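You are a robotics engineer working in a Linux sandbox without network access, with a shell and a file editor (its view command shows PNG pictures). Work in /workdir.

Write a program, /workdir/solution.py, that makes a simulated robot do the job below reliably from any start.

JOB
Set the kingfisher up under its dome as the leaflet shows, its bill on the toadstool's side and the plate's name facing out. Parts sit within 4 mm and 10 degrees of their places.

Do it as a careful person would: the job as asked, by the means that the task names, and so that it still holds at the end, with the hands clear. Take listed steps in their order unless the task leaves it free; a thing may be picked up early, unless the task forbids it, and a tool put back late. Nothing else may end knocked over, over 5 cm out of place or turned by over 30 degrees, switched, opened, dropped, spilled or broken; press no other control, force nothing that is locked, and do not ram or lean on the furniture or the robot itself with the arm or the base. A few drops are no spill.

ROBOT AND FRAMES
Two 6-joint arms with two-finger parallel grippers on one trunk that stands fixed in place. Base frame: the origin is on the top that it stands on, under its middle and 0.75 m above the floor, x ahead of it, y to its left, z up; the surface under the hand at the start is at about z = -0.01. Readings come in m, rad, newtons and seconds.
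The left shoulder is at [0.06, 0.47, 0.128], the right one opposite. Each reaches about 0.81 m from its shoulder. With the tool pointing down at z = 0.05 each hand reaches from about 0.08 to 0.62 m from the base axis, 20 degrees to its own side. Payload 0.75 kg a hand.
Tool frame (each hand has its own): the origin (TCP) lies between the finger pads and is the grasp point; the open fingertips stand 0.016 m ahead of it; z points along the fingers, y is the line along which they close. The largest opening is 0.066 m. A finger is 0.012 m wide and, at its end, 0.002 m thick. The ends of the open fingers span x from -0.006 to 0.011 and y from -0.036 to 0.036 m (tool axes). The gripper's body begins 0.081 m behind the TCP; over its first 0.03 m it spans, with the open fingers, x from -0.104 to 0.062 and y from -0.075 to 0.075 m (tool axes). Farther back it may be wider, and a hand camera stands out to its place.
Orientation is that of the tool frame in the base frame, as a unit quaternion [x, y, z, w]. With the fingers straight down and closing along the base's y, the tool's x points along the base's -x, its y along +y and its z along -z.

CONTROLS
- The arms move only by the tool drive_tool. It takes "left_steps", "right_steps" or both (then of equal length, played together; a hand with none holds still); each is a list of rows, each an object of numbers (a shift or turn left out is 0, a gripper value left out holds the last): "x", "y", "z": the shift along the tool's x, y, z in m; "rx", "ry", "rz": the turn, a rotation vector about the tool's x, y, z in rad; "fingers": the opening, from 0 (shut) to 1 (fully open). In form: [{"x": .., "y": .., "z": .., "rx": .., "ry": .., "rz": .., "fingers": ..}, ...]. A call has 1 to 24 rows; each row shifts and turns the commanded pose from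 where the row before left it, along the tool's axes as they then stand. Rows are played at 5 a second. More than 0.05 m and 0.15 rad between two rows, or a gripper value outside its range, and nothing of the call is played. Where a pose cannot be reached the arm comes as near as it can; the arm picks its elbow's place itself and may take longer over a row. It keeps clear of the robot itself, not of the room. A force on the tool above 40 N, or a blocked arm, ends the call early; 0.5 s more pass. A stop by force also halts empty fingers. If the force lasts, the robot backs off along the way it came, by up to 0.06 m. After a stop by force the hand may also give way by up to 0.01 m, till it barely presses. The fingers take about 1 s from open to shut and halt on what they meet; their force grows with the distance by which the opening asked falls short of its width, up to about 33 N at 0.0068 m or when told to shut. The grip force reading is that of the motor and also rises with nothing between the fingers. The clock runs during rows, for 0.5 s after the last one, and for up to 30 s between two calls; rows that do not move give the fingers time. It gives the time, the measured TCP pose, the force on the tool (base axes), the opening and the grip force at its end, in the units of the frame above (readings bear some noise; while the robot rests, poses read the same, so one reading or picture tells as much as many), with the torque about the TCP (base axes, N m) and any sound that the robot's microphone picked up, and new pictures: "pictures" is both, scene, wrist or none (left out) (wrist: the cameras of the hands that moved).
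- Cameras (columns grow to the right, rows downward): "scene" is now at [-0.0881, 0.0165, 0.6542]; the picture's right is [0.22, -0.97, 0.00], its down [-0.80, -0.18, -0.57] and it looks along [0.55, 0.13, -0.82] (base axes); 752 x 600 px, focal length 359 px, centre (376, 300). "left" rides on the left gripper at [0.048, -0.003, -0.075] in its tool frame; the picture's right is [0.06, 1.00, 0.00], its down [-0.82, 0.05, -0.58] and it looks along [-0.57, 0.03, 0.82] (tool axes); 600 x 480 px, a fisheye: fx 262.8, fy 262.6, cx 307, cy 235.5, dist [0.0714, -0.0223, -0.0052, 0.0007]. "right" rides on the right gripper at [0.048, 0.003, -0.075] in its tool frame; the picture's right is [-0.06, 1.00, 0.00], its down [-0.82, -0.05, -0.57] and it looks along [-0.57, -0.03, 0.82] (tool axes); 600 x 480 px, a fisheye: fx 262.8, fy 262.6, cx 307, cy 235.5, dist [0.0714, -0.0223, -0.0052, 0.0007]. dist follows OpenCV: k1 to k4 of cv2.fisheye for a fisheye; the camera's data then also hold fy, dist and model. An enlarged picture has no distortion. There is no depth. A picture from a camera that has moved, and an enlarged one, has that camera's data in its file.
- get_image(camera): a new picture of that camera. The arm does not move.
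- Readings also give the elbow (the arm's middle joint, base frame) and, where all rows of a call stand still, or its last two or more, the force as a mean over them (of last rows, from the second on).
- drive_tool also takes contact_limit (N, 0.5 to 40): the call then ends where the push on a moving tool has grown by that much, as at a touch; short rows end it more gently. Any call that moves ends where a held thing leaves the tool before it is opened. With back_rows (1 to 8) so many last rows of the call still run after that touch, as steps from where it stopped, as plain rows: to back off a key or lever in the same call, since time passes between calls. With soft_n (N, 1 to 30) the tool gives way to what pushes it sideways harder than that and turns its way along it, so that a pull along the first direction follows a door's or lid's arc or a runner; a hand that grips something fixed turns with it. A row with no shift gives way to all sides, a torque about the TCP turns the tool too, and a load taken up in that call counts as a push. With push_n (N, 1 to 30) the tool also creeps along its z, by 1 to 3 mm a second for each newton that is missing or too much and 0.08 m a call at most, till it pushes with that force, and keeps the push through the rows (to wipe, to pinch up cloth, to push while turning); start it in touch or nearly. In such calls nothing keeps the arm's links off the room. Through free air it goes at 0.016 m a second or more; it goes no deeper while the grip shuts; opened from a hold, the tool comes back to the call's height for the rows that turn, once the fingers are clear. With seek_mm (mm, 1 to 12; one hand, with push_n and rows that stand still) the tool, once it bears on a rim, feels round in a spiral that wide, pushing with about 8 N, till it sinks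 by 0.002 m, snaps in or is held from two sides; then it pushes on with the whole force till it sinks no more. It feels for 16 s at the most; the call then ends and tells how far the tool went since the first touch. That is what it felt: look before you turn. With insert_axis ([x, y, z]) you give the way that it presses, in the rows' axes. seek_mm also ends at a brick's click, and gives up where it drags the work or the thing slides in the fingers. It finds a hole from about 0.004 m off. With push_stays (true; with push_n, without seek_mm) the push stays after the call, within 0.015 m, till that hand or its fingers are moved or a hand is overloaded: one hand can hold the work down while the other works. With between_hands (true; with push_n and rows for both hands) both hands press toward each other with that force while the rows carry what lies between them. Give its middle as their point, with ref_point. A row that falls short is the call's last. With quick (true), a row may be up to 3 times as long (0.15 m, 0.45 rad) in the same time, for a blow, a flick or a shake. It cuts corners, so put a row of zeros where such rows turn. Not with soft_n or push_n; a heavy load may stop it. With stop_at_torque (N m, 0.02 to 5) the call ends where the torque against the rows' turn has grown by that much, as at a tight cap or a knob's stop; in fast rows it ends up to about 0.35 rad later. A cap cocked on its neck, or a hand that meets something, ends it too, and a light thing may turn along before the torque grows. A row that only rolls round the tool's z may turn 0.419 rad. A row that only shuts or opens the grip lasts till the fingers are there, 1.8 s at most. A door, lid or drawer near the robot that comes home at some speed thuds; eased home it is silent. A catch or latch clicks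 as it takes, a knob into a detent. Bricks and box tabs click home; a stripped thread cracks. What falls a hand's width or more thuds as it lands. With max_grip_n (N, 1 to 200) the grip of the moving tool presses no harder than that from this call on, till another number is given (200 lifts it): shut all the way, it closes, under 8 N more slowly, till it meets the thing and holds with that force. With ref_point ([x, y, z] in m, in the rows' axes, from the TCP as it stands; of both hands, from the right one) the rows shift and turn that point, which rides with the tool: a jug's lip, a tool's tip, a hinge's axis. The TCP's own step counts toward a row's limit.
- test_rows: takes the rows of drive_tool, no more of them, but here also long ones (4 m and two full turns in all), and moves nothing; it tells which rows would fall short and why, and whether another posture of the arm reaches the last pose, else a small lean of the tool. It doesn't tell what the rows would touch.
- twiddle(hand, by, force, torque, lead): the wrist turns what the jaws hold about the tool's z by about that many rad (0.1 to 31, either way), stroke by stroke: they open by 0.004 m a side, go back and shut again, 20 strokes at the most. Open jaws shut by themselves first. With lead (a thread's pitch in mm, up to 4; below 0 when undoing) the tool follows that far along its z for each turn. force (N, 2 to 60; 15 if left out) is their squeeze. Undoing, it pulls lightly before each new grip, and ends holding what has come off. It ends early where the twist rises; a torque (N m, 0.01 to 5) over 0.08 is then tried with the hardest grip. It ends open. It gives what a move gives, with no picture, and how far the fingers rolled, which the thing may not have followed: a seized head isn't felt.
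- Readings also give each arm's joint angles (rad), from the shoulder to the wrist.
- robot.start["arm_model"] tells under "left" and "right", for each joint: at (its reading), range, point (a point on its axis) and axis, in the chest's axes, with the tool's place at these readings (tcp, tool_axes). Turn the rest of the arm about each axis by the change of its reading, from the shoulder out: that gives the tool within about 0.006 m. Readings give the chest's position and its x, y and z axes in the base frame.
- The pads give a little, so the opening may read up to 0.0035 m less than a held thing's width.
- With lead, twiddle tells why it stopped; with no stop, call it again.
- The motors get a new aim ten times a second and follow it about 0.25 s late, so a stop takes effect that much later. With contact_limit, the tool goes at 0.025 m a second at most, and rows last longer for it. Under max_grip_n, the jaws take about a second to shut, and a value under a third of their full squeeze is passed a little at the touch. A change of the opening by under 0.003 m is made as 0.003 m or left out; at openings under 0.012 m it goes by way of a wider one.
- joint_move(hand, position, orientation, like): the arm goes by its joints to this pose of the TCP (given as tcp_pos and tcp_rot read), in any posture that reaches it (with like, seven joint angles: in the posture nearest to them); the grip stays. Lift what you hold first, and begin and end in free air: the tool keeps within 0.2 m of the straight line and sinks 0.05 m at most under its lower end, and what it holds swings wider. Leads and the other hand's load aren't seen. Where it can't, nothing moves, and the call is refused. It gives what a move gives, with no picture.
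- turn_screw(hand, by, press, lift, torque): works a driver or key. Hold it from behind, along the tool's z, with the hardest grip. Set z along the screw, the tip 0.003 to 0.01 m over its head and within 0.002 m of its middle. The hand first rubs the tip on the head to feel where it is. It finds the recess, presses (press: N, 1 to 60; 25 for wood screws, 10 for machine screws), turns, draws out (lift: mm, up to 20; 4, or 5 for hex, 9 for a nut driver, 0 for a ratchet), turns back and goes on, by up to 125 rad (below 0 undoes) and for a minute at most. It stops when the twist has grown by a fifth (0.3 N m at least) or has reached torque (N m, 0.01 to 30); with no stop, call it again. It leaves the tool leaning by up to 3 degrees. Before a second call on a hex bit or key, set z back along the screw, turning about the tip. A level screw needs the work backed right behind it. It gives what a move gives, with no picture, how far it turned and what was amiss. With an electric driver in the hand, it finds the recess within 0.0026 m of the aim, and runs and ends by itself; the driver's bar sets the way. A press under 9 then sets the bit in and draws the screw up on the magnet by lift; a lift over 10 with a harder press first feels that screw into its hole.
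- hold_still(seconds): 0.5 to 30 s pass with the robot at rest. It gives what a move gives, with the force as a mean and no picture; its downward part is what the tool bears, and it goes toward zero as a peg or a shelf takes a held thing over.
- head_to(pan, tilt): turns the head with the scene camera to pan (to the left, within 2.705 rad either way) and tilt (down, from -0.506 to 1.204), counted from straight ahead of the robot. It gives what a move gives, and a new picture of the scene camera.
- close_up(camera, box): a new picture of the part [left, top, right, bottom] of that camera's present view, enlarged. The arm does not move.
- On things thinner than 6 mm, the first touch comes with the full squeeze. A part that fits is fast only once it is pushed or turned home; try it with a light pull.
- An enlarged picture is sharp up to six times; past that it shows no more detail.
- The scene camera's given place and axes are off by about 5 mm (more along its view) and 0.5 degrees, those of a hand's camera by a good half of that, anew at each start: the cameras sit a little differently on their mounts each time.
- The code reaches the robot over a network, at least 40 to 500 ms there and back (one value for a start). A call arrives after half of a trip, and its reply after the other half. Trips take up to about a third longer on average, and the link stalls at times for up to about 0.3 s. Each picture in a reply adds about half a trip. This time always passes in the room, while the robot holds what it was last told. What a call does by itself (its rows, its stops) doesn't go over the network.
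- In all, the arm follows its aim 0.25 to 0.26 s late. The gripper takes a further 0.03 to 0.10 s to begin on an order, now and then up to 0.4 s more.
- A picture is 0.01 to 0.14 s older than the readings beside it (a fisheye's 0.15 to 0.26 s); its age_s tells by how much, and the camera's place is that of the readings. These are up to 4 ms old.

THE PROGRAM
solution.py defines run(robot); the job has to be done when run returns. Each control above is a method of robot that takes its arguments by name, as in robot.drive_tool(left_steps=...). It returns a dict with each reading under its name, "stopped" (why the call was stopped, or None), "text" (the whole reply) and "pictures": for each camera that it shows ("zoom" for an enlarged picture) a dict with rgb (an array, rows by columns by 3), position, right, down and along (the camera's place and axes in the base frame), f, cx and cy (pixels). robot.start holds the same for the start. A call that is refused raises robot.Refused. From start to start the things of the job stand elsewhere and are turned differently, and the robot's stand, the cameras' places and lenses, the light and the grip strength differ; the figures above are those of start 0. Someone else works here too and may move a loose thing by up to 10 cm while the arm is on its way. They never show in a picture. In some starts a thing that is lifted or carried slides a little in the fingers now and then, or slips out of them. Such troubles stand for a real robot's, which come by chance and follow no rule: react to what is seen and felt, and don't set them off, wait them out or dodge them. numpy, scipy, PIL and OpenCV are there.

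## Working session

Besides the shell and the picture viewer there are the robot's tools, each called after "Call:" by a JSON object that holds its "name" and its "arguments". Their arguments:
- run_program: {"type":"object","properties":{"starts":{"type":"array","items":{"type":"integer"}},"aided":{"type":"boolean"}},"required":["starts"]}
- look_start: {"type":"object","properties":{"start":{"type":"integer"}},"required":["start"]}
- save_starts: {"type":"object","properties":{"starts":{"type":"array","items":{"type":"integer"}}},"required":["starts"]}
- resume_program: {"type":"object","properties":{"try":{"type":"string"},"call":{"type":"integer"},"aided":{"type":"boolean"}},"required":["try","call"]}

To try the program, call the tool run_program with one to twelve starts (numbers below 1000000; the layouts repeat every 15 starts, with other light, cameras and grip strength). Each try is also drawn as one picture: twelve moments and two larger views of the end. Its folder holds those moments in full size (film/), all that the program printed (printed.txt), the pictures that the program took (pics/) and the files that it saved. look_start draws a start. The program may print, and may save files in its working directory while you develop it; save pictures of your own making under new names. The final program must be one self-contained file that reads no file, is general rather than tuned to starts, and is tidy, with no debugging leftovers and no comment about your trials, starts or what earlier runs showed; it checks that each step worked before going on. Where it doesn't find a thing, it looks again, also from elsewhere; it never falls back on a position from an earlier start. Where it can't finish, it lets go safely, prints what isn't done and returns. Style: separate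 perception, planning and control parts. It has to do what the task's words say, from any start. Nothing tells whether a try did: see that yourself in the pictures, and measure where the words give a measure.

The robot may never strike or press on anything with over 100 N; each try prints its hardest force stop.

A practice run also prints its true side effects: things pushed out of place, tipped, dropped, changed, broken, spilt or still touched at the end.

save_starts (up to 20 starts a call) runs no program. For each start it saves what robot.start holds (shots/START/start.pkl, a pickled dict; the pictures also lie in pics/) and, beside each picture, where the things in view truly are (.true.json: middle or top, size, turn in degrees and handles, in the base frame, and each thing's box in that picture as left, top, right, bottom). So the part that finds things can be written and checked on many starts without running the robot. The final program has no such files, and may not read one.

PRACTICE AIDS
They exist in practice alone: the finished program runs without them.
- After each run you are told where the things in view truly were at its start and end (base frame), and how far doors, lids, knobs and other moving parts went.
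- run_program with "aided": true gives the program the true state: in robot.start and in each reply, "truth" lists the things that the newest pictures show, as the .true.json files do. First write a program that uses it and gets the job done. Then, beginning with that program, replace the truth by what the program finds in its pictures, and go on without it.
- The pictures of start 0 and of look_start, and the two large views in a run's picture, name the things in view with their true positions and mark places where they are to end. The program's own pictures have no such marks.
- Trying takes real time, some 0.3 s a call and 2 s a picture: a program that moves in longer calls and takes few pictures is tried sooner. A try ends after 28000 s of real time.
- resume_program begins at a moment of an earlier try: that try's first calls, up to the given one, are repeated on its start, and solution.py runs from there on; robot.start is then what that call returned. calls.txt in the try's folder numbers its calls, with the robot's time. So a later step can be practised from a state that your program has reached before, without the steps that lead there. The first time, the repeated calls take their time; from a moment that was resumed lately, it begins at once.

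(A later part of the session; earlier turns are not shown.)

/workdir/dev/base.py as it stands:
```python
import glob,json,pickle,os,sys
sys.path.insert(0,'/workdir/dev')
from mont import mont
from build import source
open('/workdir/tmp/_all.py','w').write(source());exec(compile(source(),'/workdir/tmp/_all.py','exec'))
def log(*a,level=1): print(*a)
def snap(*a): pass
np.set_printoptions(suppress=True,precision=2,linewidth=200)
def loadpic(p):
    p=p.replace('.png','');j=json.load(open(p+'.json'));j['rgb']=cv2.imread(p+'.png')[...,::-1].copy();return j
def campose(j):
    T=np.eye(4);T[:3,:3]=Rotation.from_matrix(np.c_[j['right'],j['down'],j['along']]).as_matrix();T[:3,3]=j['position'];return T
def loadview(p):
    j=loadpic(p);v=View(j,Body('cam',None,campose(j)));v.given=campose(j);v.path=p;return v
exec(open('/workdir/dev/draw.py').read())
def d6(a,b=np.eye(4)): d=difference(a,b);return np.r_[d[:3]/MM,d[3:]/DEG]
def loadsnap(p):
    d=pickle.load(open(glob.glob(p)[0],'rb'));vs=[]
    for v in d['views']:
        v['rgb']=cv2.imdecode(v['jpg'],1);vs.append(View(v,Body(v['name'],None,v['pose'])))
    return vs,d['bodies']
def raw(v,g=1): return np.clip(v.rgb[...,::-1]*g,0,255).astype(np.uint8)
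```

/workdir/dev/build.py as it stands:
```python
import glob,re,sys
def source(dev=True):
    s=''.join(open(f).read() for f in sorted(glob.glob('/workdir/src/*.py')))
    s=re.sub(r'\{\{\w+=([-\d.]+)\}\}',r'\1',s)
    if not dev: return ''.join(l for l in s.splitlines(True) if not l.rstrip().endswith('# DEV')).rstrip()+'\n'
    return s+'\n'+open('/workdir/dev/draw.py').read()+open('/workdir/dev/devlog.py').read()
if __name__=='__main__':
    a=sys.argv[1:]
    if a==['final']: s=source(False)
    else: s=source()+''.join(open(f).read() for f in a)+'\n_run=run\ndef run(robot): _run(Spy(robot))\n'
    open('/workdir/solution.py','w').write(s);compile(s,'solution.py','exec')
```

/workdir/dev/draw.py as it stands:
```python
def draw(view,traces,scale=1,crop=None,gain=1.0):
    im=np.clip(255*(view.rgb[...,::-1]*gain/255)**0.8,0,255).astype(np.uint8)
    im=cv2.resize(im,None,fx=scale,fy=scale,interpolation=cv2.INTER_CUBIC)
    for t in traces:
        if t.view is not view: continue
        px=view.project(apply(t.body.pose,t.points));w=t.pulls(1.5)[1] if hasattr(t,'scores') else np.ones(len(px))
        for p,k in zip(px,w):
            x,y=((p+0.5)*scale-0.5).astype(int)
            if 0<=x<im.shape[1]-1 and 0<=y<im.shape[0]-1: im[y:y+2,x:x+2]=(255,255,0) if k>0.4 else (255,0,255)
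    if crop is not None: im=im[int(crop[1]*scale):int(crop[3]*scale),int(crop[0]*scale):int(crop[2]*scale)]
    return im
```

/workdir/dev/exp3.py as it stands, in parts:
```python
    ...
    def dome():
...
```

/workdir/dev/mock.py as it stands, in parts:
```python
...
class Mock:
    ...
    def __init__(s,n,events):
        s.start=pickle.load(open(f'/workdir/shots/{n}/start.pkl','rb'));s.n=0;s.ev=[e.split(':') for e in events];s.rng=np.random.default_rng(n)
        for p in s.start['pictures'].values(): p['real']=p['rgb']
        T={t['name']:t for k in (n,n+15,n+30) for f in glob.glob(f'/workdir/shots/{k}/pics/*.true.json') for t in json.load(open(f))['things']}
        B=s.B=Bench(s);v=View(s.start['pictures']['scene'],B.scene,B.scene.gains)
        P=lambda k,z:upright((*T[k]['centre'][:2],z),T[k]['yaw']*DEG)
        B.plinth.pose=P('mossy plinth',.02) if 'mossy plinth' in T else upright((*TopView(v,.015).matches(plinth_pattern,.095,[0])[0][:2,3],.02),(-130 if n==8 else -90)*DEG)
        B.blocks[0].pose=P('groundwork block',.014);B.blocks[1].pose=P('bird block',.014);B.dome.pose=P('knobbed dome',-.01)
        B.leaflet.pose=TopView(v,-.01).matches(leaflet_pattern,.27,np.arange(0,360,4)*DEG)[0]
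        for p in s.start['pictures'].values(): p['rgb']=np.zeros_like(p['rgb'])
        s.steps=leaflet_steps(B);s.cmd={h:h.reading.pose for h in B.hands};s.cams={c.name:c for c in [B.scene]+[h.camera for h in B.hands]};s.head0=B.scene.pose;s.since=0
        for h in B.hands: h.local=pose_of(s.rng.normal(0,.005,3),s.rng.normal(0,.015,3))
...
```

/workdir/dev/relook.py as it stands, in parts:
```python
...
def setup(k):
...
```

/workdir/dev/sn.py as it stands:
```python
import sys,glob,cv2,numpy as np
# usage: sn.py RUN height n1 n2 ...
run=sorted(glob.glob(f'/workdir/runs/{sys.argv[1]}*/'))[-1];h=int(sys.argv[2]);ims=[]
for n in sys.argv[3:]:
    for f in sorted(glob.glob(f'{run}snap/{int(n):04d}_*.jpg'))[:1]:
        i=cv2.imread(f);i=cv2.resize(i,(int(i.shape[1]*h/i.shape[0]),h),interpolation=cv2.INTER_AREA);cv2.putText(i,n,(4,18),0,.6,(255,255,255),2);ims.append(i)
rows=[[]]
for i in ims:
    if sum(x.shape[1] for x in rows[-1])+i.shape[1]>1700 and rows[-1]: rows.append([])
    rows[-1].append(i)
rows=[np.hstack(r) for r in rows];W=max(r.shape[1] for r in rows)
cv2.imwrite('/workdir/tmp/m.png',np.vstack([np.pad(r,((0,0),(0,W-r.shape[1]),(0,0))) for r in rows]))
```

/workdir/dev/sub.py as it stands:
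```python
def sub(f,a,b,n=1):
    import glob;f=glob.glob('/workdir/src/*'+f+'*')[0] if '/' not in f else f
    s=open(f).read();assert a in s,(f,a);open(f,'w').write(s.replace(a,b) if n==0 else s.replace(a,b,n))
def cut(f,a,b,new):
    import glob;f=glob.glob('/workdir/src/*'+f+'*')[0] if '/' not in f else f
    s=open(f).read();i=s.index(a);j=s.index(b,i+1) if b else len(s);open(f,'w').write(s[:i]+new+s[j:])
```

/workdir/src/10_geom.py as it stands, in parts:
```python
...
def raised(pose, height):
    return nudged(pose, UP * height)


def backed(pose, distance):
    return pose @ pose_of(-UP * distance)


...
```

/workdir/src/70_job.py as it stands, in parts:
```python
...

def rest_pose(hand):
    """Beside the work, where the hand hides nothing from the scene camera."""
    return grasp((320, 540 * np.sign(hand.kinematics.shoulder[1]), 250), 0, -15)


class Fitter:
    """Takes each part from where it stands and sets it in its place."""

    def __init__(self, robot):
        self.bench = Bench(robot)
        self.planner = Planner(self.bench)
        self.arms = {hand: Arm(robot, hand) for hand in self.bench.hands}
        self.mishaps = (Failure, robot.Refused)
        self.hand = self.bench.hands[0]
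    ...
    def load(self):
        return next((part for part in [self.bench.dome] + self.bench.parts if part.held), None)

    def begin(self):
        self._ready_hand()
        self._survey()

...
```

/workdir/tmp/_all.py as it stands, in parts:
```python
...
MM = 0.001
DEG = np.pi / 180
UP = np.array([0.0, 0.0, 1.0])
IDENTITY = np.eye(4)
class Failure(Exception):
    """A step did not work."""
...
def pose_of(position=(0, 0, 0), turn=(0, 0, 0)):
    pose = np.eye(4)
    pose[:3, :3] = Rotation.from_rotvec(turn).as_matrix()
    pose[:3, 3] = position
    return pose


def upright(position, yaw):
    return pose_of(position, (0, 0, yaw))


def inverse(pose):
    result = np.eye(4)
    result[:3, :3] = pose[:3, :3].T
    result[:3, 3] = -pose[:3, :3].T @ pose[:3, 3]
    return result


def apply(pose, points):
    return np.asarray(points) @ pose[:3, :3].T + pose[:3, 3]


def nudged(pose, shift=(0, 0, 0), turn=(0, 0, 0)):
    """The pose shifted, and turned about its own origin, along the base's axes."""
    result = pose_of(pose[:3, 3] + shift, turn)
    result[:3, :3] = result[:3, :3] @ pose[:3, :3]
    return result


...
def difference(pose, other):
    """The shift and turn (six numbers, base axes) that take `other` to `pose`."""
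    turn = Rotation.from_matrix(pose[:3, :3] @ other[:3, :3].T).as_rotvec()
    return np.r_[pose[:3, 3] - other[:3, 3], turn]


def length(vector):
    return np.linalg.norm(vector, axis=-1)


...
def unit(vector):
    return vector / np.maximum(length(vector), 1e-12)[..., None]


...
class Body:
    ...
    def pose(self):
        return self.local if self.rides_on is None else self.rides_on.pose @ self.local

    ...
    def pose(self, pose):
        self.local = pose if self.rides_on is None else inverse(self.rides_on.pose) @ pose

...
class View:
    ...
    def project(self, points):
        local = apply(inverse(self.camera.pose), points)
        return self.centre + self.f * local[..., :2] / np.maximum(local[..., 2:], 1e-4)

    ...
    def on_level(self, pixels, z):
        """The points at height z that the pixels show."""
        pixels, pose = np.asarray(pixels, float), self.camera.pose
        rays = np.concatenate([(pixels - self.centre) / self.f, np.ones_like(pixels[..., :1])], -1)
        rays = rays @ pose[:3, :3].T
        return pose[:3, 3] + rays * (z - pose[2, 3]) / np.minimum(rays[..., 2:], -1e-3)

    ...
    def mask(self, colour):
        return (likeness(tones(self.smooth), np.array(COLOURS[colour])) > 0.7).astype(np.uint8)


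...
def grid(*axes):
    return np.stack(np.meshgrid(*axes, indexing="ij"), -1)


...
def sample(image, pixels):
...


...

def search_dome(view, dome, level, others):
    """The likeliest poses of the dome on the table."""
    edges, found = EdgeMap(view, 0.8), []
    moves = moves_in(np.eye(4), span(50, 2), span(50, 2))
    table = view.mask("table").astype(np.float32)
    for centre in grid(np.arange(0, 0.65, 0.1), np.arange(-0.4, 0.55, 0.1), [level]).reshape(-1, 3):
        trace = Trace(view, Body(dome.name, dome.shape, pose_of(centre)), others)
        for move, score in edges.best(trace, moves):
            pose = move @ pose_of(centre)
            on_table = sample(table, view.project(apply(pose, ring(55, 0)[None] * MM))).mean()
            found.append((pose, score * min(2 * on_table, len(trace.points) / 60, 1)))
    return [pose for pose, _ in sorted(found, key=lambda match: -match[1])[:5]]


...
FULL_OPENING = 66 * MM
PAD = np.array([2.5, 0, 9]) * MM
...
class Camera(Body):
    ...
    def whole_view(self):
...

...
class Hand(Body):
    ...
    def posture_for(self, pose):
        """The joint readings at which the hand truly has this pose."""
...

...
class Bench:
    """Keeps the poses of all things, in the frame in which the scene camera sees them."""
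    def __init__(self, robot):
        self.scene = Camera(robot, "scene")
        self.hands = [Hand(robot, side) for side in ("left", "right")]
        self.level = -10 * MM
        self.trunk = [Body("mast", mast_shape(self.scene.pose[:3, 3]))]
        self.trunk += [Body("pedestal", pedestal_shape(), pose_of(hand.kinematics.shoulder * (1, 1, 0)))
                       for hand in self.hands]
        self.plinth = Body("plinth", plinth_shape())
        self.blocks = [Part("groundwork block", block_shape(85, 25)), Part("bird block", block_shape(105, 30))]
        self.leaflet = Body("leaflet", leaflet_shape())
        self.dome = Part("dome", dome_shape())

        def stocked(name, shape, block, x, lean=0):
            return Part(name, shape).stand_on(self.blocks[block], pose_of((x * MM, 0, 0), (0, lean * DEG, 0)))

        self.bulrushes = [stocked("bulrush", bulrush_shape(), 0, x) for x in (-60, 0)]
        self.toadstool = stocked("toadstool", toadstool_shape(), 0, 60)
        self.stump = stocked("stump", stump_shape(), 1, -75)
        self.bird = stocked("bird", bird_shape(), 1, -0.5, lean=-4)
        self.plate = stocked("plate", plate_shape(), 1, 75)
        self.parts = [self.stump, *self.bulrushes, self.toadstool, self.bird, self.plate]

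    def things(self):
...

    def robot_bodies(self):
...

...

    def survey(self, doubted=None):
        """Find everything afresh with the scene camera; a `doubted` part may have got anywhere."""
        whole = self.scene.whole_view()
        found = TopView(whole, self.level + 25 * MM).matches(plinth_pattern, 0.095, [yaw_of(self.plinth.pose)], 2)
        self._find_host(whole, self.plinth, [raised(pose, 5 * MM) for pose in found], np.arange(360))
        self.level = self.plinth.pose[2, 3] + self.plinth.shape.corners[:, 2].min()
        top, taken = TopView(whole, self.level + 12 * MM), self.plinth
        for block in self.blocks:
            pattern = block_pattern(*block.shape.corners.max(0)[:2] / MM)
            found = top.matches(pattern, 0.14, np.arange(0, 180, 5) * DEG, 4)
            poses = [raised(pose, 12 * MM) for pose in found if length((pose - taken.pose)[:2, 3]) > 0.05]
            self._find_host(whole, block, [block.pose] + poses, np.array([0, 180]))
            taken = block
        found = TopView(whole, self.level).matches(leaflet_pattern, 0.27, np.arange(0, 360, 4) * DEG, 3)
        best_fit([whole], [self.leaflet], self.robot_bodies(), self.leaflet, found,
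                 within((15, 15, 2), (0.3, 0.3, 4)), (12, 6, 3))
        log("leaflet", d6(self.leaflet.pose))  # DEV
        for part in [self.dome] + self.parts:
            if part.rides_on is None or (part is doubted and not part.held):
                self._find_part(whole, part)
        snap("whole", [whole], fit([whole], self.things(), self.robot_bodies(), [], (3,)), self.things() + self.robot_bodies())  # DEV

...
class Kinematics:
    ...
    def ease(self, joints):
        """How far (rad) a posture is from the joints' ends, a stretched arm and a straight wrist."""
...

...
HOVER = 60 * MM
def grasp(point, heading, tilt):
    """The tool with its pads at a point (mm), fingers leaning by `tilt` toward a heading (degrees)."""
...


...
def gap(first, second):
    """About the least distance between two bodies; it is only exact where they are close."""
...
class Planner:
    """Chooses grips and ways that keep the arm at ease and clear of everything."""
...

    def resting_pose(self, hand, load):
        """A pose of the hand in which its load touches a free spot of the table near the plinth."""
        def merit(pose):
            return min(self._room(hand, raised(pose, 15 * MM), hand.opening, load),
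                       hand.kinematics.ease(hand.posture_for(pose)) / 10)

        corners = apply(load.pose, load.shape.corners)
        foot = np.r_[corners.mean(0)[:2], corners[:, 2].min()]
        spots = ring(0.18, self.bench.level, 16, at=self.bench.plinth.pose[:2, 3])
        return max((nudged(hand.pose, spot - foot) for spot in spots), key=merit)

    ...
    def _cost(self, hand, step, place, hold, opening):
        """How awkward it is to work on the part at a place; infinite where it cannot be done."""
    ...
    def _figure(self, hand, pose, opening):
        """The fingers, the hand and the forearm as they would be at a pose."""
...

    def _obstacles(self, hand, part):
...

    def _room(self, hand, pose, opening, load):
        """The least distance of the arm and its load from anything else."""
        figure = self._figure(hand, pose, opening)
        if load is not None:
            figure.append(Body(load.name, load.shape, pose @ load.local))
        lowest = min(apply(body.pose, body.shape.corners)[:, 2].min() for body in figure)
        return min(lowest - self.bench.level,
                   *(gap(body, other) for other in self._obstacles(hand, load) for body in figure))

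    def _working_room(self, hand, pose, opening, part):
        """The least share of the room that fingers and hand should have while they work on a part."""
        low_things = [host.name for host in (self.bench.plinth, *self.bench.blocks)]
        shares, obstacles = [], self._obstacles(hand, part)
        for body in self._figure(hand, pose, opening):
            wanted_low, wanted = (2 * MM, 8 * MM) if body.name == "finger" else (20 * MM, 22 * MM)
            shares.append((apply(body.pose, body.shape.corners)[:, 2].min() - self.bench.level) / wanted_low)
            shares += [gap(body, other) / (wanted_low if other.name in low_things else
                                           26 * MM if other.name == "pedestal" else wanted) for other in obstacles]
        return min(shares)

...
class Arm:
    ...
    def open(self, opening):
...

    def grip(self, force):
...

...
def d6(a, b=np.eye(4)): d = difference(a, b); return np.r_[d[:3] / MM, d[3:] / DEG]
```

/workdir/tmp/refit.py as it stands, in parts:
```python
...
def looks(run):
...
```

View /workdir/tmp/m.png

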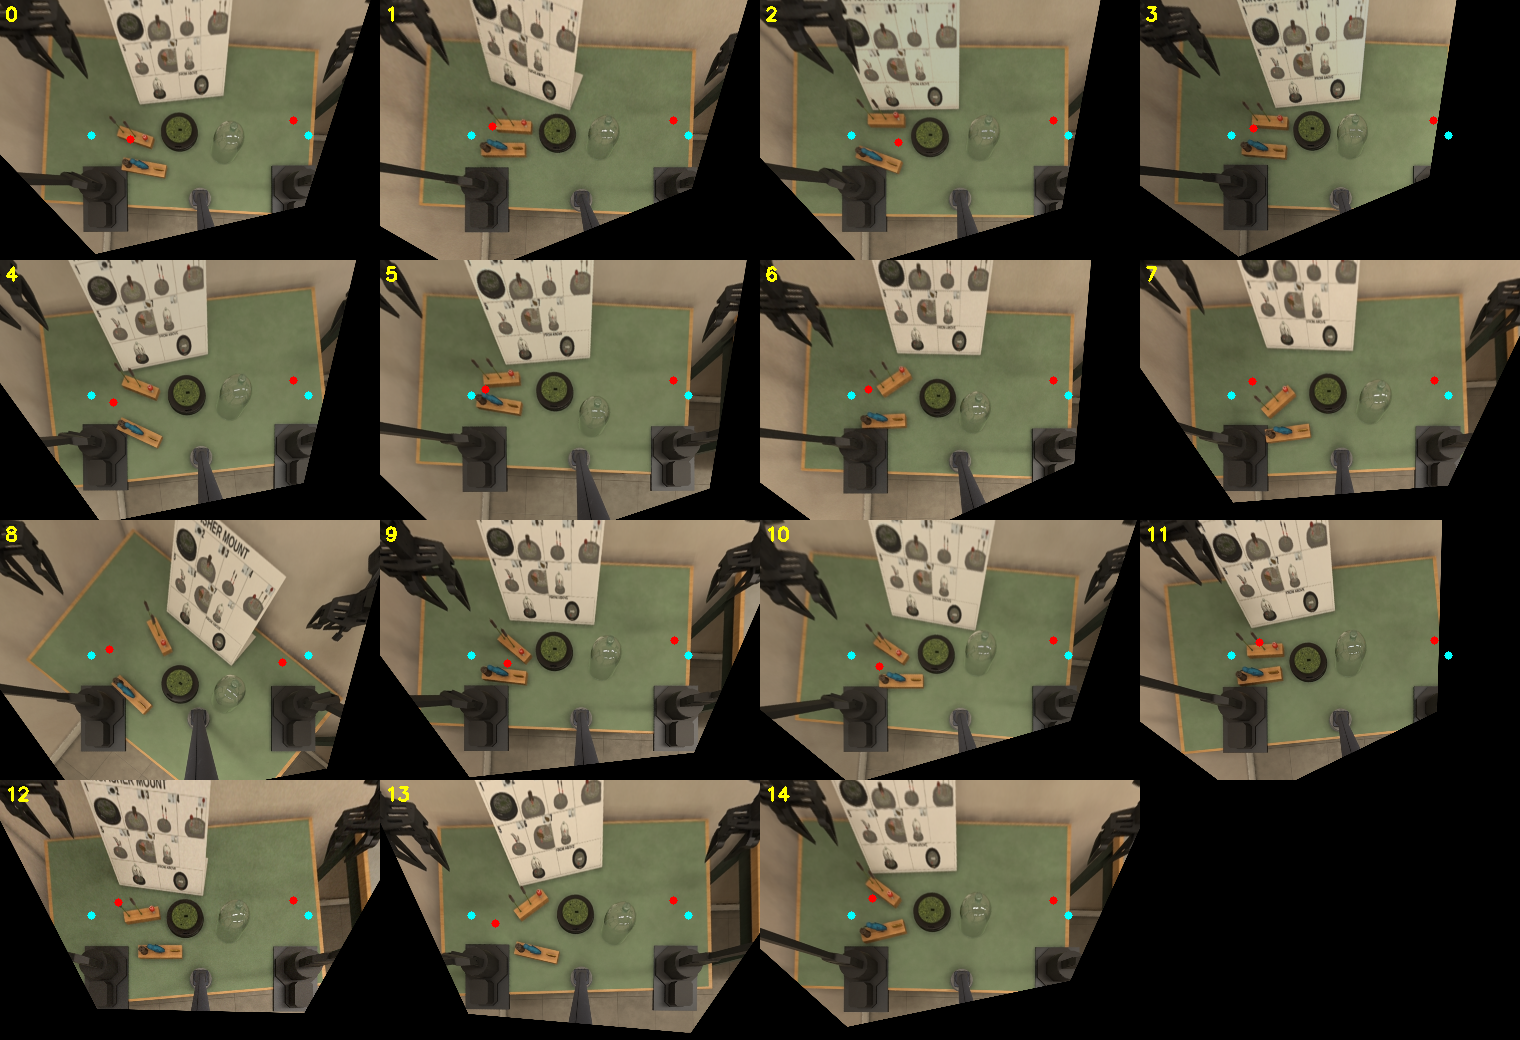

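```bash
cd /workdir && python3 - <<'EOF'
import sys;sys.path.insert(0,'dev')
from sub import *
sub('35_','def search_dome(','''def search_walls(view, level, reached):
    """Planes (outward normal, distance) along the table's far and side edges, as a wall may stand behind any.

    They are set back behind the points that the arms have already `reached`.
    """
    green = cv2.morphologyEx(view.mask("table"), cv2.MORPH_OPEN, np.ones((5, 5), np.uint8))
    patches, _ = cv2.findContours(green, cv2.RETR_EXTERNAL, cv2.CHAIN_APPROX_SIMPLE)
    pixels = [patch[:, 0] for patch in patches if cv2.contourArea(patch) > 1000]
    if not pixels:
        raise Failure("the table is not to be seen")
    hull = cv2.convexHull(np.float32(view.on_level(np.vstack(pixels), level)[:, :2]))
    corners = cv2.approxPolyDP(hull, 0.015, True)[:, 0]
    sides = np.roll(corners, -1, 0) - corners
    normals = unit(sides[length(sides) > 0.2, ::-1] * (1, -1))
    normals = normals[normals[:, 0] > -0.3]
    return np.c_[normals, (np.vstack([corners, reached[:, :2]]) @ normals.T).max(0) + 15 * MM]


def search_dome(''')
sub('45_','''        self.level = -10 * MM
''','''        self.level, self.walls = -10 * MM, np.zeros((0, 3))
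''')
sub('45_','''    def survey(self''','''    def find_walls(self):
        reached = np.vstack([apply(body.pose, body.shape.corners) for body in self.robot_bodies()])
        self.walls = search_walls(self.scene.whole_view(), self.level, reached)

    def survey(self''')
sub('55_','''    def resting_pose(''','''    def parking_pose(self, hand):
        """A free pose as far to the hand's own side as may be, where it hides nothing from the scene camera."""
        foot = hand.kinematics.shoulder * (1, 1, 0)
        poses = [upright(foot, np.sign(foot[1]) * heading * DEG) @ grasp((270, 0, 250), 0, -15)
                 for heading in range(15, -50, -5)]
        return max(poses, key=lambda pose: min(self._room(hand, pose, FULL_OPENING, None), 28 * MM))

    def resting_pose(''')
sub('55_','''        return min(lowest - self.bench.level,
''','''        return min(lowest - self.bench.level, *map(self._wall_room, figure),
''')
sub('55_','''    def _room(self''','''    def _wall_room(self, body):
        walls = self.bench.walls
        return (walls[:, 2] - apply(body.pose, body.shape.corners)[:, :2] @ walls[:, :2].T).min(initial=1)

    def _room(self''')
sub('55_','''            shares += [gap(body''','''            shares.append(self._wall_room(body) / wanted)
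            shares += [gap(body''')
cut('70_','def rest_pose','class Fitter','')
sub('70_','rest_pose(','self.planner.parking_pose(',0)
sub('70_','''    def begin(self):
''','''    def begin(self):
        self.bench.find_walls()
''')
EOF
grep -n "parking_pose" -B2 -A3 src/70_job.py | head -50; ls shots | wc -l
cat > tmp/top.py <<'EOF'
import sys;sys.path.insert(0,'/workdir/dev')
from base import *
ims=[]
for n in sorted(map(int,os.listdir('shots')),key=lambda n:(n%15,n)):
    class R: start=pickle.load(open(f'/workdir/shots/{n}/start.pkl','rb'))
    R.get_image=lambda camera:R.start
    B=Bench(R);B.find_walls();v=B.scene.whole_view();c=.011
    P=grid(np.arange(1.0,-.3,-c),np.arange(1.0,-.9,-c),[-.01])[:,:,0]
    im=sample(v.smooth,v.project(P)).clip(0,255).astype(np.uint8).copy()
    px=lambda p:(int((1-p[1])/c),int((1-p[0])/c))
    for h in B.hands:
        cv2.circle(im,px(h.pose[:3,3]),2,(255,0,0),-1);cv2.circle(im,px(Planner(B).parking_pose(h)[:3,3]),2,(0,255,255),-1)
    for a,b,d in B.walls: cv2.line(im,px((a*d-2*b,b*d+2*a)),px((a*d+2*b,b*d-2*a)),(255,0,255),1)
    cv2.putText(im,str(n),(5,14),0,.4,(255,255,0),1);ims.append(im)
ims+=[im*0]*(-len(ims)%7)
cv2.imwrite('tmp/m.png',np.vstack([np.hstack(ims[i:i+7]) for i in range(0,len(ims),7)])[...,::-1])
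EOF
python3 tmp/top.py
```

```text
67-    def stand_back(self):
68-        """Draw the hand out of the work and take it out of the scene camera's view."""
69:        rest = self.planner.parking_pose(self.hand)
70-        if self.load is not None:
71-            rest = nudged(self.hand.pose, rest[:3, 3] - self.hand.pose[:3, 3], -UP * self.hand.joints[0])
72-        elif self.hand.pose[2, 3] < 0.24:
--
93-            for hand, arm in self.arms.items():
94-                if hand is not self.hand:
95:                    arm.jump(self.planner.parking_pose(hand))
96-            self.bench.scene.turn(*turn)
97-        return self.bench.survey(doubted)
98-
99-    def _ready_hand(self):
100-        for shift in (0, 0.06, 0.12):
101:            self.arm.jump(nudged(self.planner.parking_pose(self.hand), (shift, 0, 0)))
102-            if self.hand.calibrate():
103-                return
104-        raise Failure(f"the {self.hand.name} hand's camera does not show the fingers")
35
```

View /workdir/tmp/m.png

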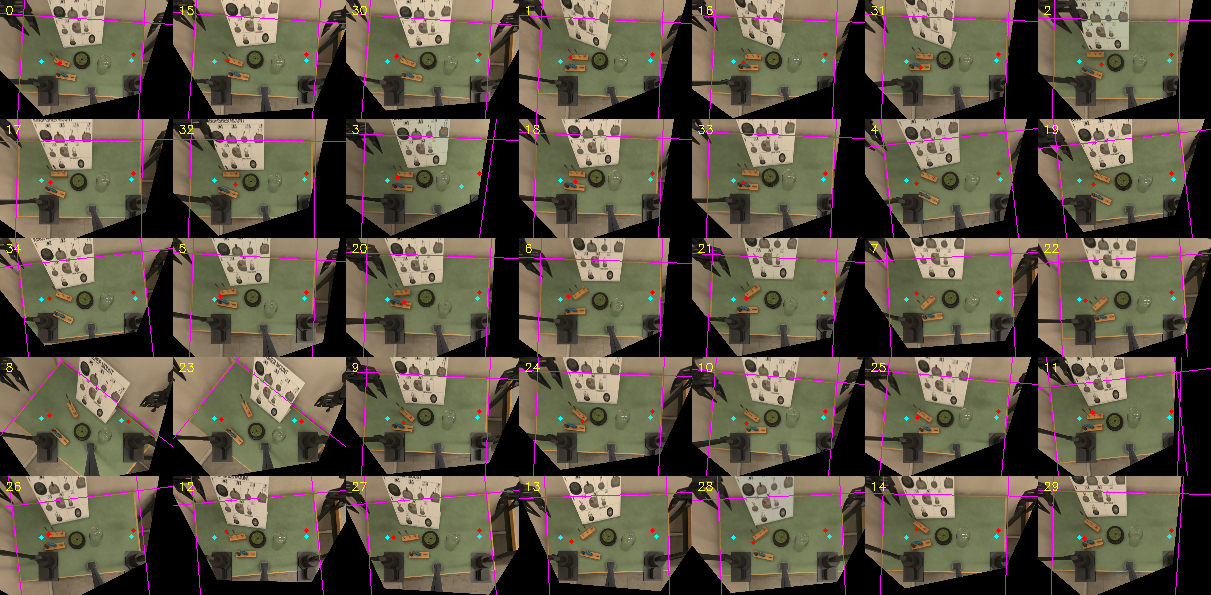

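```bash
cd /workdir && for a in "37 250 252" "38 262 273" "39 246 254"; do set -- $a; ALL=1 W=230 dev/lg 025_start$1 $2 $3 'costs|REPLY|grip' | awk '!s[substr($0,5,60)]++' | head -5; done; W=200 dev/lg 025_start37 205 216 | grep -v leaflet; W=200 dev/lg 025_start41 56 64| head -4;  W=200 dev/lg 025_start41 204 215 | grep -E "bird"
```

```text
~251 costs [30.7 31.1 42.6 50.4 51.5 53.3 63 70.1 80.8 85.6]
252 REPLY test_rows {'every row is in reach': ''}
252 grip dome right 12.00 0.31 [40.9 -2.4 122 68.9 41 83] tilt -55.00
~272 costs [22.9 29.1 31.7 32.3 38 42.9 45.9 51.8 55.9 57.7]
273 REPLY test_rows {'every row is in reach': ''}
273 grip dome right 12.00 0.23 [67.7 -13.8 124.4 42.7 39.2 116.1] tilt -45.00
~253 costs [101.2 101.8 126.5 136.2 163.8 inf inf inf inf inf]
254 REPLY test_rows {'every row is in reach': ''}
254 grip dome right 12.00 1.01 [44.1 3.9 116 69.7 38.6 84.4] tilt -55.00
205 REPLY test_rows {'every row is in reach': ''}
205 grip plate left 12.00 0.37 [-79.9 14.4 115.9 15 50.4 -98.3] tilt 10.00
208 plate sup [23 0] [75 -0 -0 0 -0 0] held [2.9 -7.2 162.5] [6.8 11.5 -6.6 -0.7 1.6 -0.9] 65.30 [2 -8 0]
208 FAILURE the bird block is not where it was
213 plinth [325.2 69.1 22 0.1 -0.1 -86.8] [('plinth', 0.87), ('stump', 0.62), ('bulrush', 0.71), ('bulrush', 0.72), ('toadstool', 0.71), ('bird', 0.64)]
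214 groundwork block [280 306.5 15.6 0.2 -0.5 -47.9] [('groundwork block', 0.89)]
215 bird block [129.7 259.7 15.1 0.3 -0.4 -82.1] [('bird block', 0.89), ('plate', 0.81)]
216 shows dome None 0.85 [250.6 -136.5 -8.3 -0.3 -0.7 -0]
58 stump sup [72 75] [-4.8 -17.3 149 -2.6 0.7 -2.4] held [0 -0.1 20.4] [16.8 8 -15.6 -0.3 5.3 0.8] 28.50 [-5 7 -3]
58 FAILURE the plinth is not where it was
64 plinth [277.3 153.4 36.4 0.5 0.1 -84.7] [('plinth', 0.86)]
204 grip bird left 12.00 0.09 [9.8 -18.3 139.8 -33.1 62.7 111.3] tilt 20.00
207 bird sup [71 40] [-0.5 0 -4.9 -0.6 -9.9 0] held [-17.9 8.1 135.3] [-10.3 7.4 -20.1 -2.2 -5.3 0.8] 41.40 [8 2 0]
207 FAILURE the bird is not where it was
214 bird block [237.7 386.8 30.9 0.9 -0.1 -81.8] [('bird block', 0.89), ('bird', 0.75), ('plate', 0.81)]
```

```bash
cd /workdir && W=120 dev/lg 025_start39 0 260 'leaflet|shows dome|^.[0-9]+ [0-9]+s. plinth'; W=200 dev/lg 025_start39 250 253 'sup'; for d in runs/02[345]*; do echo -n "${d: -2}:"; grep -h "] leaflet" $d/log.txt | sed 's/.*leaflet *\[ *//; s/\]//' | awk '{printf "(%d %d %d)", $1,$2,$6}'; echo -n " "; done; python3 dev/sn.py 025_start37 400 208
```

```text
4 plinth [335 132.9 19.4 -0.2 0.2 -92.2] [('plinth', 0.86)]
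6 leaflet [484.9 141 -9.2 -0 0.2 -93.4]
7 shows dome None 0.84 [263.1 -103.2 -10.2 -0.2 -0.2 0]
168 plinth [334.9 132.7 19.8 -0.2 0.2 -92] [('plinth', 0.88), ('stump', 0.77), ('bulrush', 0.67), ('bulrush', 0.68), ('t
170 leaflet [484.5 140.8 -8.8 -0 0.2 -93.4]
171 shows dome None 0.84 [263 -103.2 -10.1 -0.2 -0.2 0]
252 plate sup [65 78 72 84] [-0 -78.6 -6.7 1 -0.2 0.6] held [1.1 -21.8 52.6] [8.1 -2.4 0.5 1.5 1 1] 56.90 [1 1 -6]
17:(448 208 -89) 18:(488 124 -84)(489 124 -84) 19:(468 171 -78)(468 171 -78) 20:(494 157 -84) 21:(549 105 -92)(549 105 -92) 22:(532 161 -92)(532 161 -92) 23:(417 -8 -130)(417 -8 -130) 24:(486 140 -93)(486 140 -93)(486 140 -93) 19:(468 171 -78)(468 171 -78) 24:(486 140 -93)(486 140 -93) 25:(486 133 -100) 26:(509 233 -78) 27:(442 194 -97) 28:(507 99 -76) 29:(546 239 -88)(546 239 -88) 30:(500 88 -84) 31:(533 260 -110) 32:(448 217 -89)(448 217 -89) 33:(488 112 -84) 34:(477 174 -79)(478 174 -79) 35:(491 149 -85) 36:(556 97 -91)(556 97 -91) 37:(550 160 -91)(550 160 -91) 38:(404 -7 -130)(404 -7 -130) 39:(484 141 -93)(484 140 -93) 40:(482 126 -100) 41:(500 228 -79)(499 228 -79)(500 228 -79)(500 228 -79) 42:(439 190 -97) 
```

View /workdir/tmp/m.png

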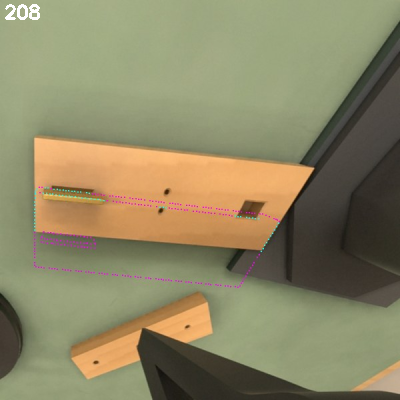

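```bash
cd /workdir && cat > tmp/carry.py <<'EOF'
import sys;sys.path[:0]=['/workdir/tmp','/workdir/dev']
from refit import *
D={}
for d in sorted(glob.glob('runs/02[345]*')):
    L={int(l[1:].split()[0]):l for l in open(d+'/log.txt') if ' sup ' in l and l[0]!='~'};o=[]
    for k in looks(d):
        if k['name']=='bird block': continue
        g=re.findall(r'\[([^\]]*)\]',L[k['call']]);loc=np.array(g[4].split(),float);sup=float(g[1].split()[0])
        if sup<58: continue
        vs,bl=loadsnap(f"{d}/snap/{k['call']:04d}_*.pkl")
        if vs[0].camera.name!='left': continue
        T=[p for n,p in bl if n=='left'][0];loc=pose_of(loc[:3]*MM,loc[3:]*DEG);o.append((k['call'],T,T@inverse(loc),k['held'],k['name']))
    D[d]=o
pickle.dump(D,open('tmp/carry.pkl','wb'))
EOF
python3 tmp/carry.py; cat > tmp/carry2.py <<'EOF'
import sys;sys.path[:0]=['/workdir/dev']
from base import *
D=pickle.load(open('tmp/carry.pkl','rb'))
pairs=[(a,b) for o in D.values() for a,b in zip(o,o[1:]) if length((a[1]-b[1])[:2,3])>.08]
def ev(f):
    e=np.array([length(apply(f(a[1],a[2],b[2]),PAD)-apply(b[1],PAD)) for a,b in pairs])/MM;return np.percentile(e,[50,90,99,100]).round(1)
print(len(pairs),'local',ev(lambda T,R,R2:R2@inverse(R)@T),'zero',ev(lambda T,R,R2:R2),'world',ev(lambda T,R,R2:nudged(R2,*difference(T,R).reshape(2,3))))
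for back in (0,.05,.1,.15,.2):
    P=pose_of(-UP*back)
    def f(T,R,R2):
        loc=difference(inverse(R@P)@T@P,IDENTITY);w=(T@P-R@P)[:3,3]
        return nudged(R2@P@pose_of(turn=loc[3:]),w)@inverse(P)
    print('local turn, world shift at',back,ev(f))
for s in (.5,.7): print('world*',s,ev(lambda T,R,R2:nudged(R2,*(s*difference(T,R)).reshape(2,3))))
print('half/half',ev(lambda T,R,R2:nudged(R2@pose_of(*(.5*difference(inverse(R)@T,IDENTITY)).reshape(2,3)),*(.5*difference(T,R)).reshape(2,3))))
def er(f): return np.percentile([length(difference(f(a[1],a[2],b[2]),b[1])[3:])/DEG for a,b in pairs],[50,90,100]).round(1)
print('rot',er(lambda T,R,R2:R2@inverse(R)@T),er(lambda T,R,R2:R2),er(lambda T,R,R2:nudged(R2,*difference(T,R).reshape(2,3))))
EOF
python3 tmp/carry2.py; cat src/50_chain.py
```

```text
334 local [ 5.  13.7 24.5 30.8] zero [ 9.  14.9 20.7 25.1] world [ 3.7  9.2 17.7 24.4]
local turn, world shift at 0 [ 3.7  9.3 18.  24.4]
local turn, world shift at 0.05 [ 4.  10.4 18.4 23.8]
local turn, world shift at 0.1 [ 4.2 11.9 21.9 23.9]
local turn, world shift at 0.15 [ 4.2 13.9 23.8 30.8]
local turn, world shift at 0.2 [ 4.5 15.9 28.4 38.9]
world* 0.5 [ 5.5  9.6 16.6 23.1]
world* 0.7 [ 4.4  8.7 16.2 23.3]
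half/half [ 4.2 10.5 18.8 22.5]
rot [ 1.4  4.3 10. ] [2.4 5.2 6.9] [1.2 3.5 8.6]
# ----------------------------------------------------------------------------
# Planning: the arm's kinematics
# ----------------------------------------------------------------------------

class Kinematics:
    """A six-joint arm: waist, shoulder (from upright), elbow, roll, pitch and spin."""

    def __init__(self, model, chest):
        points = np.array(model["point"]) + chest
        self.shoulder = points[1]
        upper, fore = points[3] - points[1], points[5] - points[3]
        self.upper, self.fore = length(upper), length(fore)
        self.hand = length(np.array(model["tcp"]) + chest - points[5])
        crank = model["at"][3] - np.arccos(unit(upper) @ unit(fore))
        mirror = np.sign(model["axis"][0][2])
        self.signs = np.array([mirror, 1, 1, mirror, 1, mirror])
        self.zero = np.array([0, crank, -crank, 0, 0, 0])
        self.limits = np.delete(model["range"], 2, 0) + self.zero[:, None]

    def links(self, joints):
        """The poses of the upper arm, the forearm and the tool, each with z along the link."""
        upper = upright(self.shoulder, joints[0]) @ pose_of(turn=(0, joints[1], 0))
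        fore = upper @ pose_of(UP * self.upper, (0, joints[2], 0))
        wrist = fore @ pose_of(UP * self.fore, Rotation.from_euler("ZYZ", joints[3:]).as_rotvec())
        return upper, fore, wrist @ pose_of(UP * self.hand)

    def tool(self, joints):
        return self.links(joints)[2]

    def slopes(self, joints, point):
        """How a point of the tool frame moves with each joint."""
        moved = np.array([apply(self.tool(joints + 1e-4 * axis), point) for axis in np.eye(6)])
        return (moved - apply(self.tool(joints), point)).T / 1e-4

    def joints_read(self, angles, position):
        """The posture from the motors' rounded angles, refined by the finer reading of the TCP."""
        joints = np.delete(angles, 2) * self.signs + self.zero
        miss = position - self.tool(joints)[:3, 3]
        return joints + np.linalg.lstsq(self.slopes(joints, (0, 0, 0)), miss, rcond=0.05)[0]

    def joints(self, tool):
        """The elbow-up, wrist-down posture for a pose; out of reach the arm is stretched toward it."""
        x, y, z = tool[:3, 3] - self.hand * tool[:3, 2] - self.shoulder
        cosine = (x * x + y * y + z * z - self.upper ** 2 - self.fore ** 2) / (2 * self.upper * self.fore)
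        elbow = np.arccos(np.clip(cosine, -1, 1))
        shoulder = np.arctan2(np.hypot(x, y), z) - np.arctan2(self.fore * np.sin(elbow),
                                                              self.upper + self.fore * np.cos(elbow))
        waist = np.arctan2(y, x)
        wrist = Rotation.from_euler("ZY", [waist, shoulder + elbow]).as_matrix().T @ tool[:3, :3]
        return np.array([waist, shoulder, elbow, np.arctan2(wrist[1, 2], wrist[0, 2]),
                         np.arccos(np.clip(wrist[2, 2], -1, 1)), np.arctan2(wrist[2, 1], -wrist[2, 0])])

    def ease(self, joints):
        """How far (rad) a posture is from the joints' ends, a stretched arm and a straight wrist."""
        return min((joints - self.limits[:, 0]).min(), (self.limits[:, 1] - joints).min(),
                   (joints[2] - 0.3) / 2, (joints[4] - 0.1) / 2)

    def between(self, start, end, stride):
        """Postures after `start` up to `end`, about a stride of the tool apart."""
        tools = [self.tool(joints) for joints in np.linspace(start, end, 7)]
        longest = max(extent(difference(after, before)) for before, after in zip(tools, tools[1:]))
        return list(np.linspace(start, end, int(6 * longest / stride) + 2)[1:])
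```

```bash
cd /workdir && sed -n 20,92p src/10_geom.py | grep -n "def \|\"\"\"" ; cat > tmp/g39.py <<'EOF'
import sys;sys.path[:0]=['/workdir/dev']
from relook import *
for run in ('runs/025_start39','runs/024_start24'):
    k=[k for k in looks(run) if k['name']=='plate'][-1];vs,hand,part,host=setup(k);B.level=B.plinth.pose[2,3]-.03
    l=[l for l in open(run+'/log.txt') if l.startswith(f"[{k['call']} ")][0];loc=np.array(re.findall(r'\[([^\]]*)\]',l)[4].split(),float);T=hand.pose;hand.local=pose_of(loc[:3]*MM,loc[3:]*DEG);hand.reading.pose=T@inverse(hand.local)
    P=Planner(B);s=STEPS[-1];print(run,loc,d6(B.dome.pose))
    for tilt in (-45,-55):
      for hd in range(0,360,15):
        pose=s.part.pose@grasp(s.grip.point,hd,tilt);poses=[pose,backed(pose,HOVER),raised(pose,.06),raised(pose,.13)];Q=[hand.posture_for(p) for p in poses];e=[hand.kinematics.ease(q) for q in Q]
        if e[0]>0 and hd%30==0: print(tilt,hd,np.array(e)*100,Q[0]/DEG,round(abs(np.diff(Q,axis=0)).max(),1),round(P._cost(hand,s,s.part.pose,grasp(s.grip.point,hd,tilt),.047),2))
EOF
python3 tmp/g39.py
```

```text
6:def pose_of(position=(0, 0, 0), turn=(0, 0, 0)):
13:def upright(position, yaw):
17:def inverse(pose):
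24:def apply(pose, points):
28:def nudged(pose, shift=(0, 0, 0), turn=(0, 0, 0)):
29:    """The pose shifted, and turned about its own origin, along the base's axes."""
35:def raised(pose, height):
39:def backed(pose, distance):
43:def difference(pose, other):
44:    """The shift and turn (six numbers, base axes) that take `other` to `pose`."""
49:def length(vector):
53:def extent(move):
54:    """One size for a shift and turn, in which a radian counts as 0.3 m."""
58:def unit(vector):
62:def yaw_of(pose):
66:def lean_of(pose):
70:def wrapped(angle):
runs/025_start39 [ 8.1 -2.4  0.5  1.5  1.   1. ] [ 263.03 -103.2   -10.05   -0.22   -0.25    0.  ]
-45 60 [ 27.29  27.96  17.13 -15.  ] [ -57.53   46.98   48.46  -42.41   68.38 -107.3 ] 0.6 inf
-45 90 [29.65 33.35 37.6  24.38] [ -64.01   34.79   68.98  -30.74   39.7  -136.82] 0.3 inf
-45 120 [23.17 26.45 25.93 19.88] [-73.79  32.9   72.02  15.44  32.28 156.02] 0.3 inf
-45 150 [35.82 38.2  27.27 10.5 ] [-81.89  41.36  58.24  40.25  55.56 111.69] 0.3 inf
-45 180 [  0.31 -15.   -15.   -15.  ] [-85.14  63.85  17.54  43.85  91.15  98.32] 0.3 inf
-55 60 [34.09 36.58 26.55 11.57] [-55.29  45.71  56.25 -55.67  63.92 -95.67] 0.3 inf
-55 90 [20.67 23.79 26.74 35.77] [ -62.73   32.73   78.02  -53.11   29.41 -114.6 ] 0.3 inf
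-55 120 [10.36 12.65 18.17 28.73] [-74.49  30.7   81.29  36.24  17.6  135.63] 0.3 inf
-55 150 [38.65 43.28 36.17 24.21] [-83.97  39.95  66.27  56.76  50.02  96.62] 0.2 inf
-55 180 [  8.33   0.19 -15.   -15.  ] [-87.39  61.94  26.73  54.13  87.02  91.44] 0.3 inf
runs/024_start24 [ 4.5 -8.5 -9.6  2.  -0.2  0.5] [ 262.36 -108.68    6.7    -0.39   -0.68   -0.  ]
-45 60 [ 25.45  26.34  14.24 -15.  ] [ -58.97   47.15   46.36  -42.79   68.66 -108.56] 0.6 inf
-45 90 [30.03 33.48 34.12 19.49] [ -65.44   35.78   65.66  -29.86   40.14 -138.44] 0.3 0.09
-45 120 [24.29 27.31 25.67 19.21] [-74.66  34.7   67.54  16.01  33.56 156.06] 0.3 0.19
-45 150 [30.86 33.44 21.11 -1.92] [-82.02  43.79  52.55  40.51  57.07 113.8 ] 0.5 inf
-55 60 [32.42 35.22 24.17  7.  ] [-56.87  45.6   54.34 -55.99  63.89 -97.04] 0.3 0.56
-55 90 [20.68 23.54 27.   32.37] [ -64.29   33.53   74.72  -51.22   29.43 -117.24] 0.3 0.08
-55 120 [11.59 13.68 19.45 29.54] [-75.32  32.32  76.81  35.39  19.01 137.25] 0.3 0.46
-55 150 [38.15 42.62 30.71 16.77] [-83.92  42.05  60.9   56.54  51.08  99.5 ] 0.3 0.49
```

```bash
cd /workdir && cat > tmp/g39b.py <<'EOF'
exec(open('tmp/g39.py').read().split('    for tilt')[0].replace(",'runs/024_start24'",","))
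pose=s.part.pose@grasp(s.grip.point,90,-45)
for p in [pose,backed(pose,HOVER)]:
  print(sorted((round(gap(b,o)/MM),b.name,o.name) for b in P._figure(hand,p,.047) for o in P._obstacles(hand,s.part))[:3])
print([(b.name,d6(b.pose)[:3].round()) for b in B.things()+B.hands],part.name,k)
EOF
python3 tmp/g39b.py
```

```text
runs/025_start39 [ 8.1 -2.4  0.5  1.5  1.   1. ] [ 263.03 -103.2   -10.05   -0.22   -0.25    0.  ]
[(-32, 'hand', 'right'), (-23, 'hand', 'finger'), (-21, 'forearm', 'finger')]
[(-30, 'hand', 'right'), (-22, 'hand', 'finger'), (-9, 'forearm', 'right')]
[('plinth', array([335., 133.,  20.])), ('groundwork block', array([349., 325.,  14.])), ('bird block', array([236., 360.,  14.])), ('leaflet', array([485., 141.,  -9.])), ('dome', array([ 263., -103.,  -10.])), ('stump', array([335., 127.,  20.])), ('bulrush', array([370., 106.,  19.])), ('bulrush', array([372., 153.,  20.])), ('toadstool', array([298., 154.,  20.])), ('bird', array([335., 127.,  52.])), ('plate', array([256., 136.,  14.])), ('left', array([232., 135.,  75.])), ('right', array([290.,   6., 218.]))] plate {'run': 'runs/025_start39', 'call': 252, 'name': 'plate', 'held': False, 'kind': 'done', 'z': -6.7}
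```

```bash
cd /workdir && cat > tmp/rh.py <<'EOF'
import sys;sys.path[:0]=['/workdir/tmp','/workdir/dev']
from refit import *
for d in sorted(glob.glob('runs/025*')):
    last=None;o=[]
    for f in sorted(glob.glob(d+'/snap/*.pkl'))[::6]:
        vs,bl=loadsnap(f);T=[p for n,p in bl if n=='right']
        if T and (last is None or length((T[0]-last)[:3,3])>.05): last=T[0];o.append(f[-99:].split('/')[-1][:4]+str((last[:3,3]/MM).round()))
    print(d[-2:],*o[:2],end='; ')
EOF
python3 tmp/rh.py; python3 -c "
import cv2,glob
f=sorted(glob.glob('runs/025_start39/film/*'));im=[cv2.resize(cv2.imread(f[i]),None,fx=.5,fy=.5) for i in (0,3,6)];cv2.imwrite('tmp/m.png',cv2.hconcat(im))"
```

```text
31 0013[ 395. -469.  204.]; 32 0013[ 396. -470.  203.]; 33 0013[ 396. -469.  205.]; 34 0012[ 395. -470.  204.]; 35 0013[ 395. -469.  204.]; 36 0015[ 395. -470.  204.]; 37 0013[ 395. -471.  205.] 0262[ 257. -187.  211.]; 38 0012[ 292. -412.  325.]; 39 0012[290.   6. 218.] 0284[339. 115. 346.]; 40 0012[ 395. -469.  204.]; 41 0017[ 396. -470.  205.]; 42 0012[ 395. -470.  204.]; 
```

View /workdir/tmp/m.png

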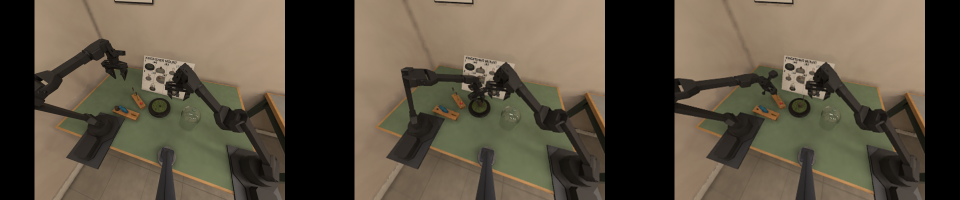

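Call:
{"name": "save_starts", "arguments": {"starts": [38,39,100,101,102,103,104,105,106,107,108,109,110,111,112,113,114,115,116,117]}}

```text
shots/38: start.pkl, pics/000_scene.true.json, pics/000_right.true.json, pics/000_left.true.json
shots/39: start.pkl, pics/000_scene.true.json, pics/000_right.true.json, pics/000_left.true.json
shots/100: start.pkl, pics/000_scene.true.json, pics/000_right.true.json, pics/000_left.true.json
shots/101: start.pkl, pics/000_scene.true.json, pics/000_right.true.json, pics/000_left.true.json
shots/102: start.pkl, pics/000_scene.true.json, pics/000_right.true.json, pics/000_left.true.json
shots/103: start.pkl, pics/000_scene.true.json, pics/000_right.true.json, pics/000_left.true.json
shots/104: start.pkl, pics/000_scene.true.json, pics/000_right.true.json, pics/000_left.true.json
shots/105: start.pkl, pics/000_scene.true.json, pics/000_right.true.json, pics/000_left.true.json
shots/106: start.pkl, pics/000_scene.true.json, pics/000_right.true.json, pics/000_left.true.json
shots/107: start.pkl, pics/000_scene.true.json, pics/000_right.true.json, pics/000_left.true.json
shots/108: start.pkl, pics/000_scene.true.json, pics/000_right.true.json, pics/000_left.true.json
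shots/109: start.pkl, pics/000_scene.true.json, pics/000_right.true.json, pics/000_left.true.json
shots/110: start.pkl, pics/000_scene.true.json, pics/000_right.true.json, pics/000_left.true.json
shots/111: start.pkl, pics/000_scene.true.json, pics/000_right.true.json, pics/000_left.true.json
shots/112: start.pkl, pics/000_scene.true.json, pics/000_right.true.json, pics/000_left.true.json
shots/113: start.pkl, pics/000_scene.true.json, pics/000_right.true.json, pics/000_left.true.json
shots/114: start.pkl, pics/000_scene.true.json, pics/000_right.true.json, pics/000_left.true.json
shots/115: start.pkl, pics/000_scene.true.json, pics/000_right.true.json, pics/000_left.true.json
shots/116: start.pkl, pics/000_scene.true.json, pics/000_right.true.json, pics/000_left.true.json
shots/117: start.pkl, pics/000_scene.true.json, pics/000_right.true.json, pics/000_left.true.json
```

Call:
{"name": "save_starts", "arguments": {"starts": [118,119,120,121,122,123,124,125,126,127,128,129,130,131,132,133,134,143,158,173]}}

```text
shots/118: start.pkl, pics/000_scene.true.json, pics/000_right.true.json, pics/000_left.true.json
shots/119: start.pkl, pics/000_scene.true.json, pics/000_right.true.json, pics/000_left.true.json
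shots/120: start.pkl, pics/000_scene.true.json, pics/000_right.true.json, pics/000_left.true.json
shots/121: start.pkl, pics/000_scene.true.json, pics/000_right.true.json, pics/000_left.true.json
shots/122: start.pkl, pics/000_scene.true.json, pics/000_right.true.json, pics/000_left.true.json
shots/123: start.pkl, pics/000_scene.true.json, pics/000_right.true.json, pics/000_left.true.json
shots/124: start.pkl, pics/000_scene.true.json, pics/000_right.true.json, pics/000_left.true.json
shots/125: start.pkl, pics/000_scene.true.json, pics/000_right.true.json, pics/000_left.true.json
shots/126: start.pkl, pics/000_scene.true.json, pics/000_right.true.json, pics/000_left.true.json
shots/127: start.pkl, pics/000_scene.true.json, pics/000_right.true.json, pics/000_left.true.json
shots/128: start.pkl, pics/000_scene.true.json, pics/000_right.true.json, pics/000_left.true.json
shots/129: start.pkl, pics/000_scene.true.json, pics/000_right.true.json, pics/000_left.true.json
shots/130: start.pkl, pics/000_scene.true.json, pics/000_right.true.json, pics/000_left.true.json
shots/131: start.pkl, pics/000_scene.true.json, pics/000_right.true.json, pics/000_left.true.json
shots/132: start.pkl, pics/000_scene.true.json, pics/000_right.true.json, pics/000_left.true.json
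shots/133: start.pkl, pics/000_scene.true.json, pics/000_right.true.json, pics/000_left.true.json
shots/134: start.pkl, pics/000_scene.true.json, pics/000_right.true.json, pics/000_left.true.json
shots/143: start.pkl, pics/000_scene.true.json, pics/000_right.true.json, pics/000_left.true.json
shots/158: start.pkl, pics/000_scene.true.json, pics/000_right.true.json, pics/000_left.true.json
shots/173: start.pkl, pics/000_scene.true.json, pics/000_right.true.json, pics/000_left.true.json
```

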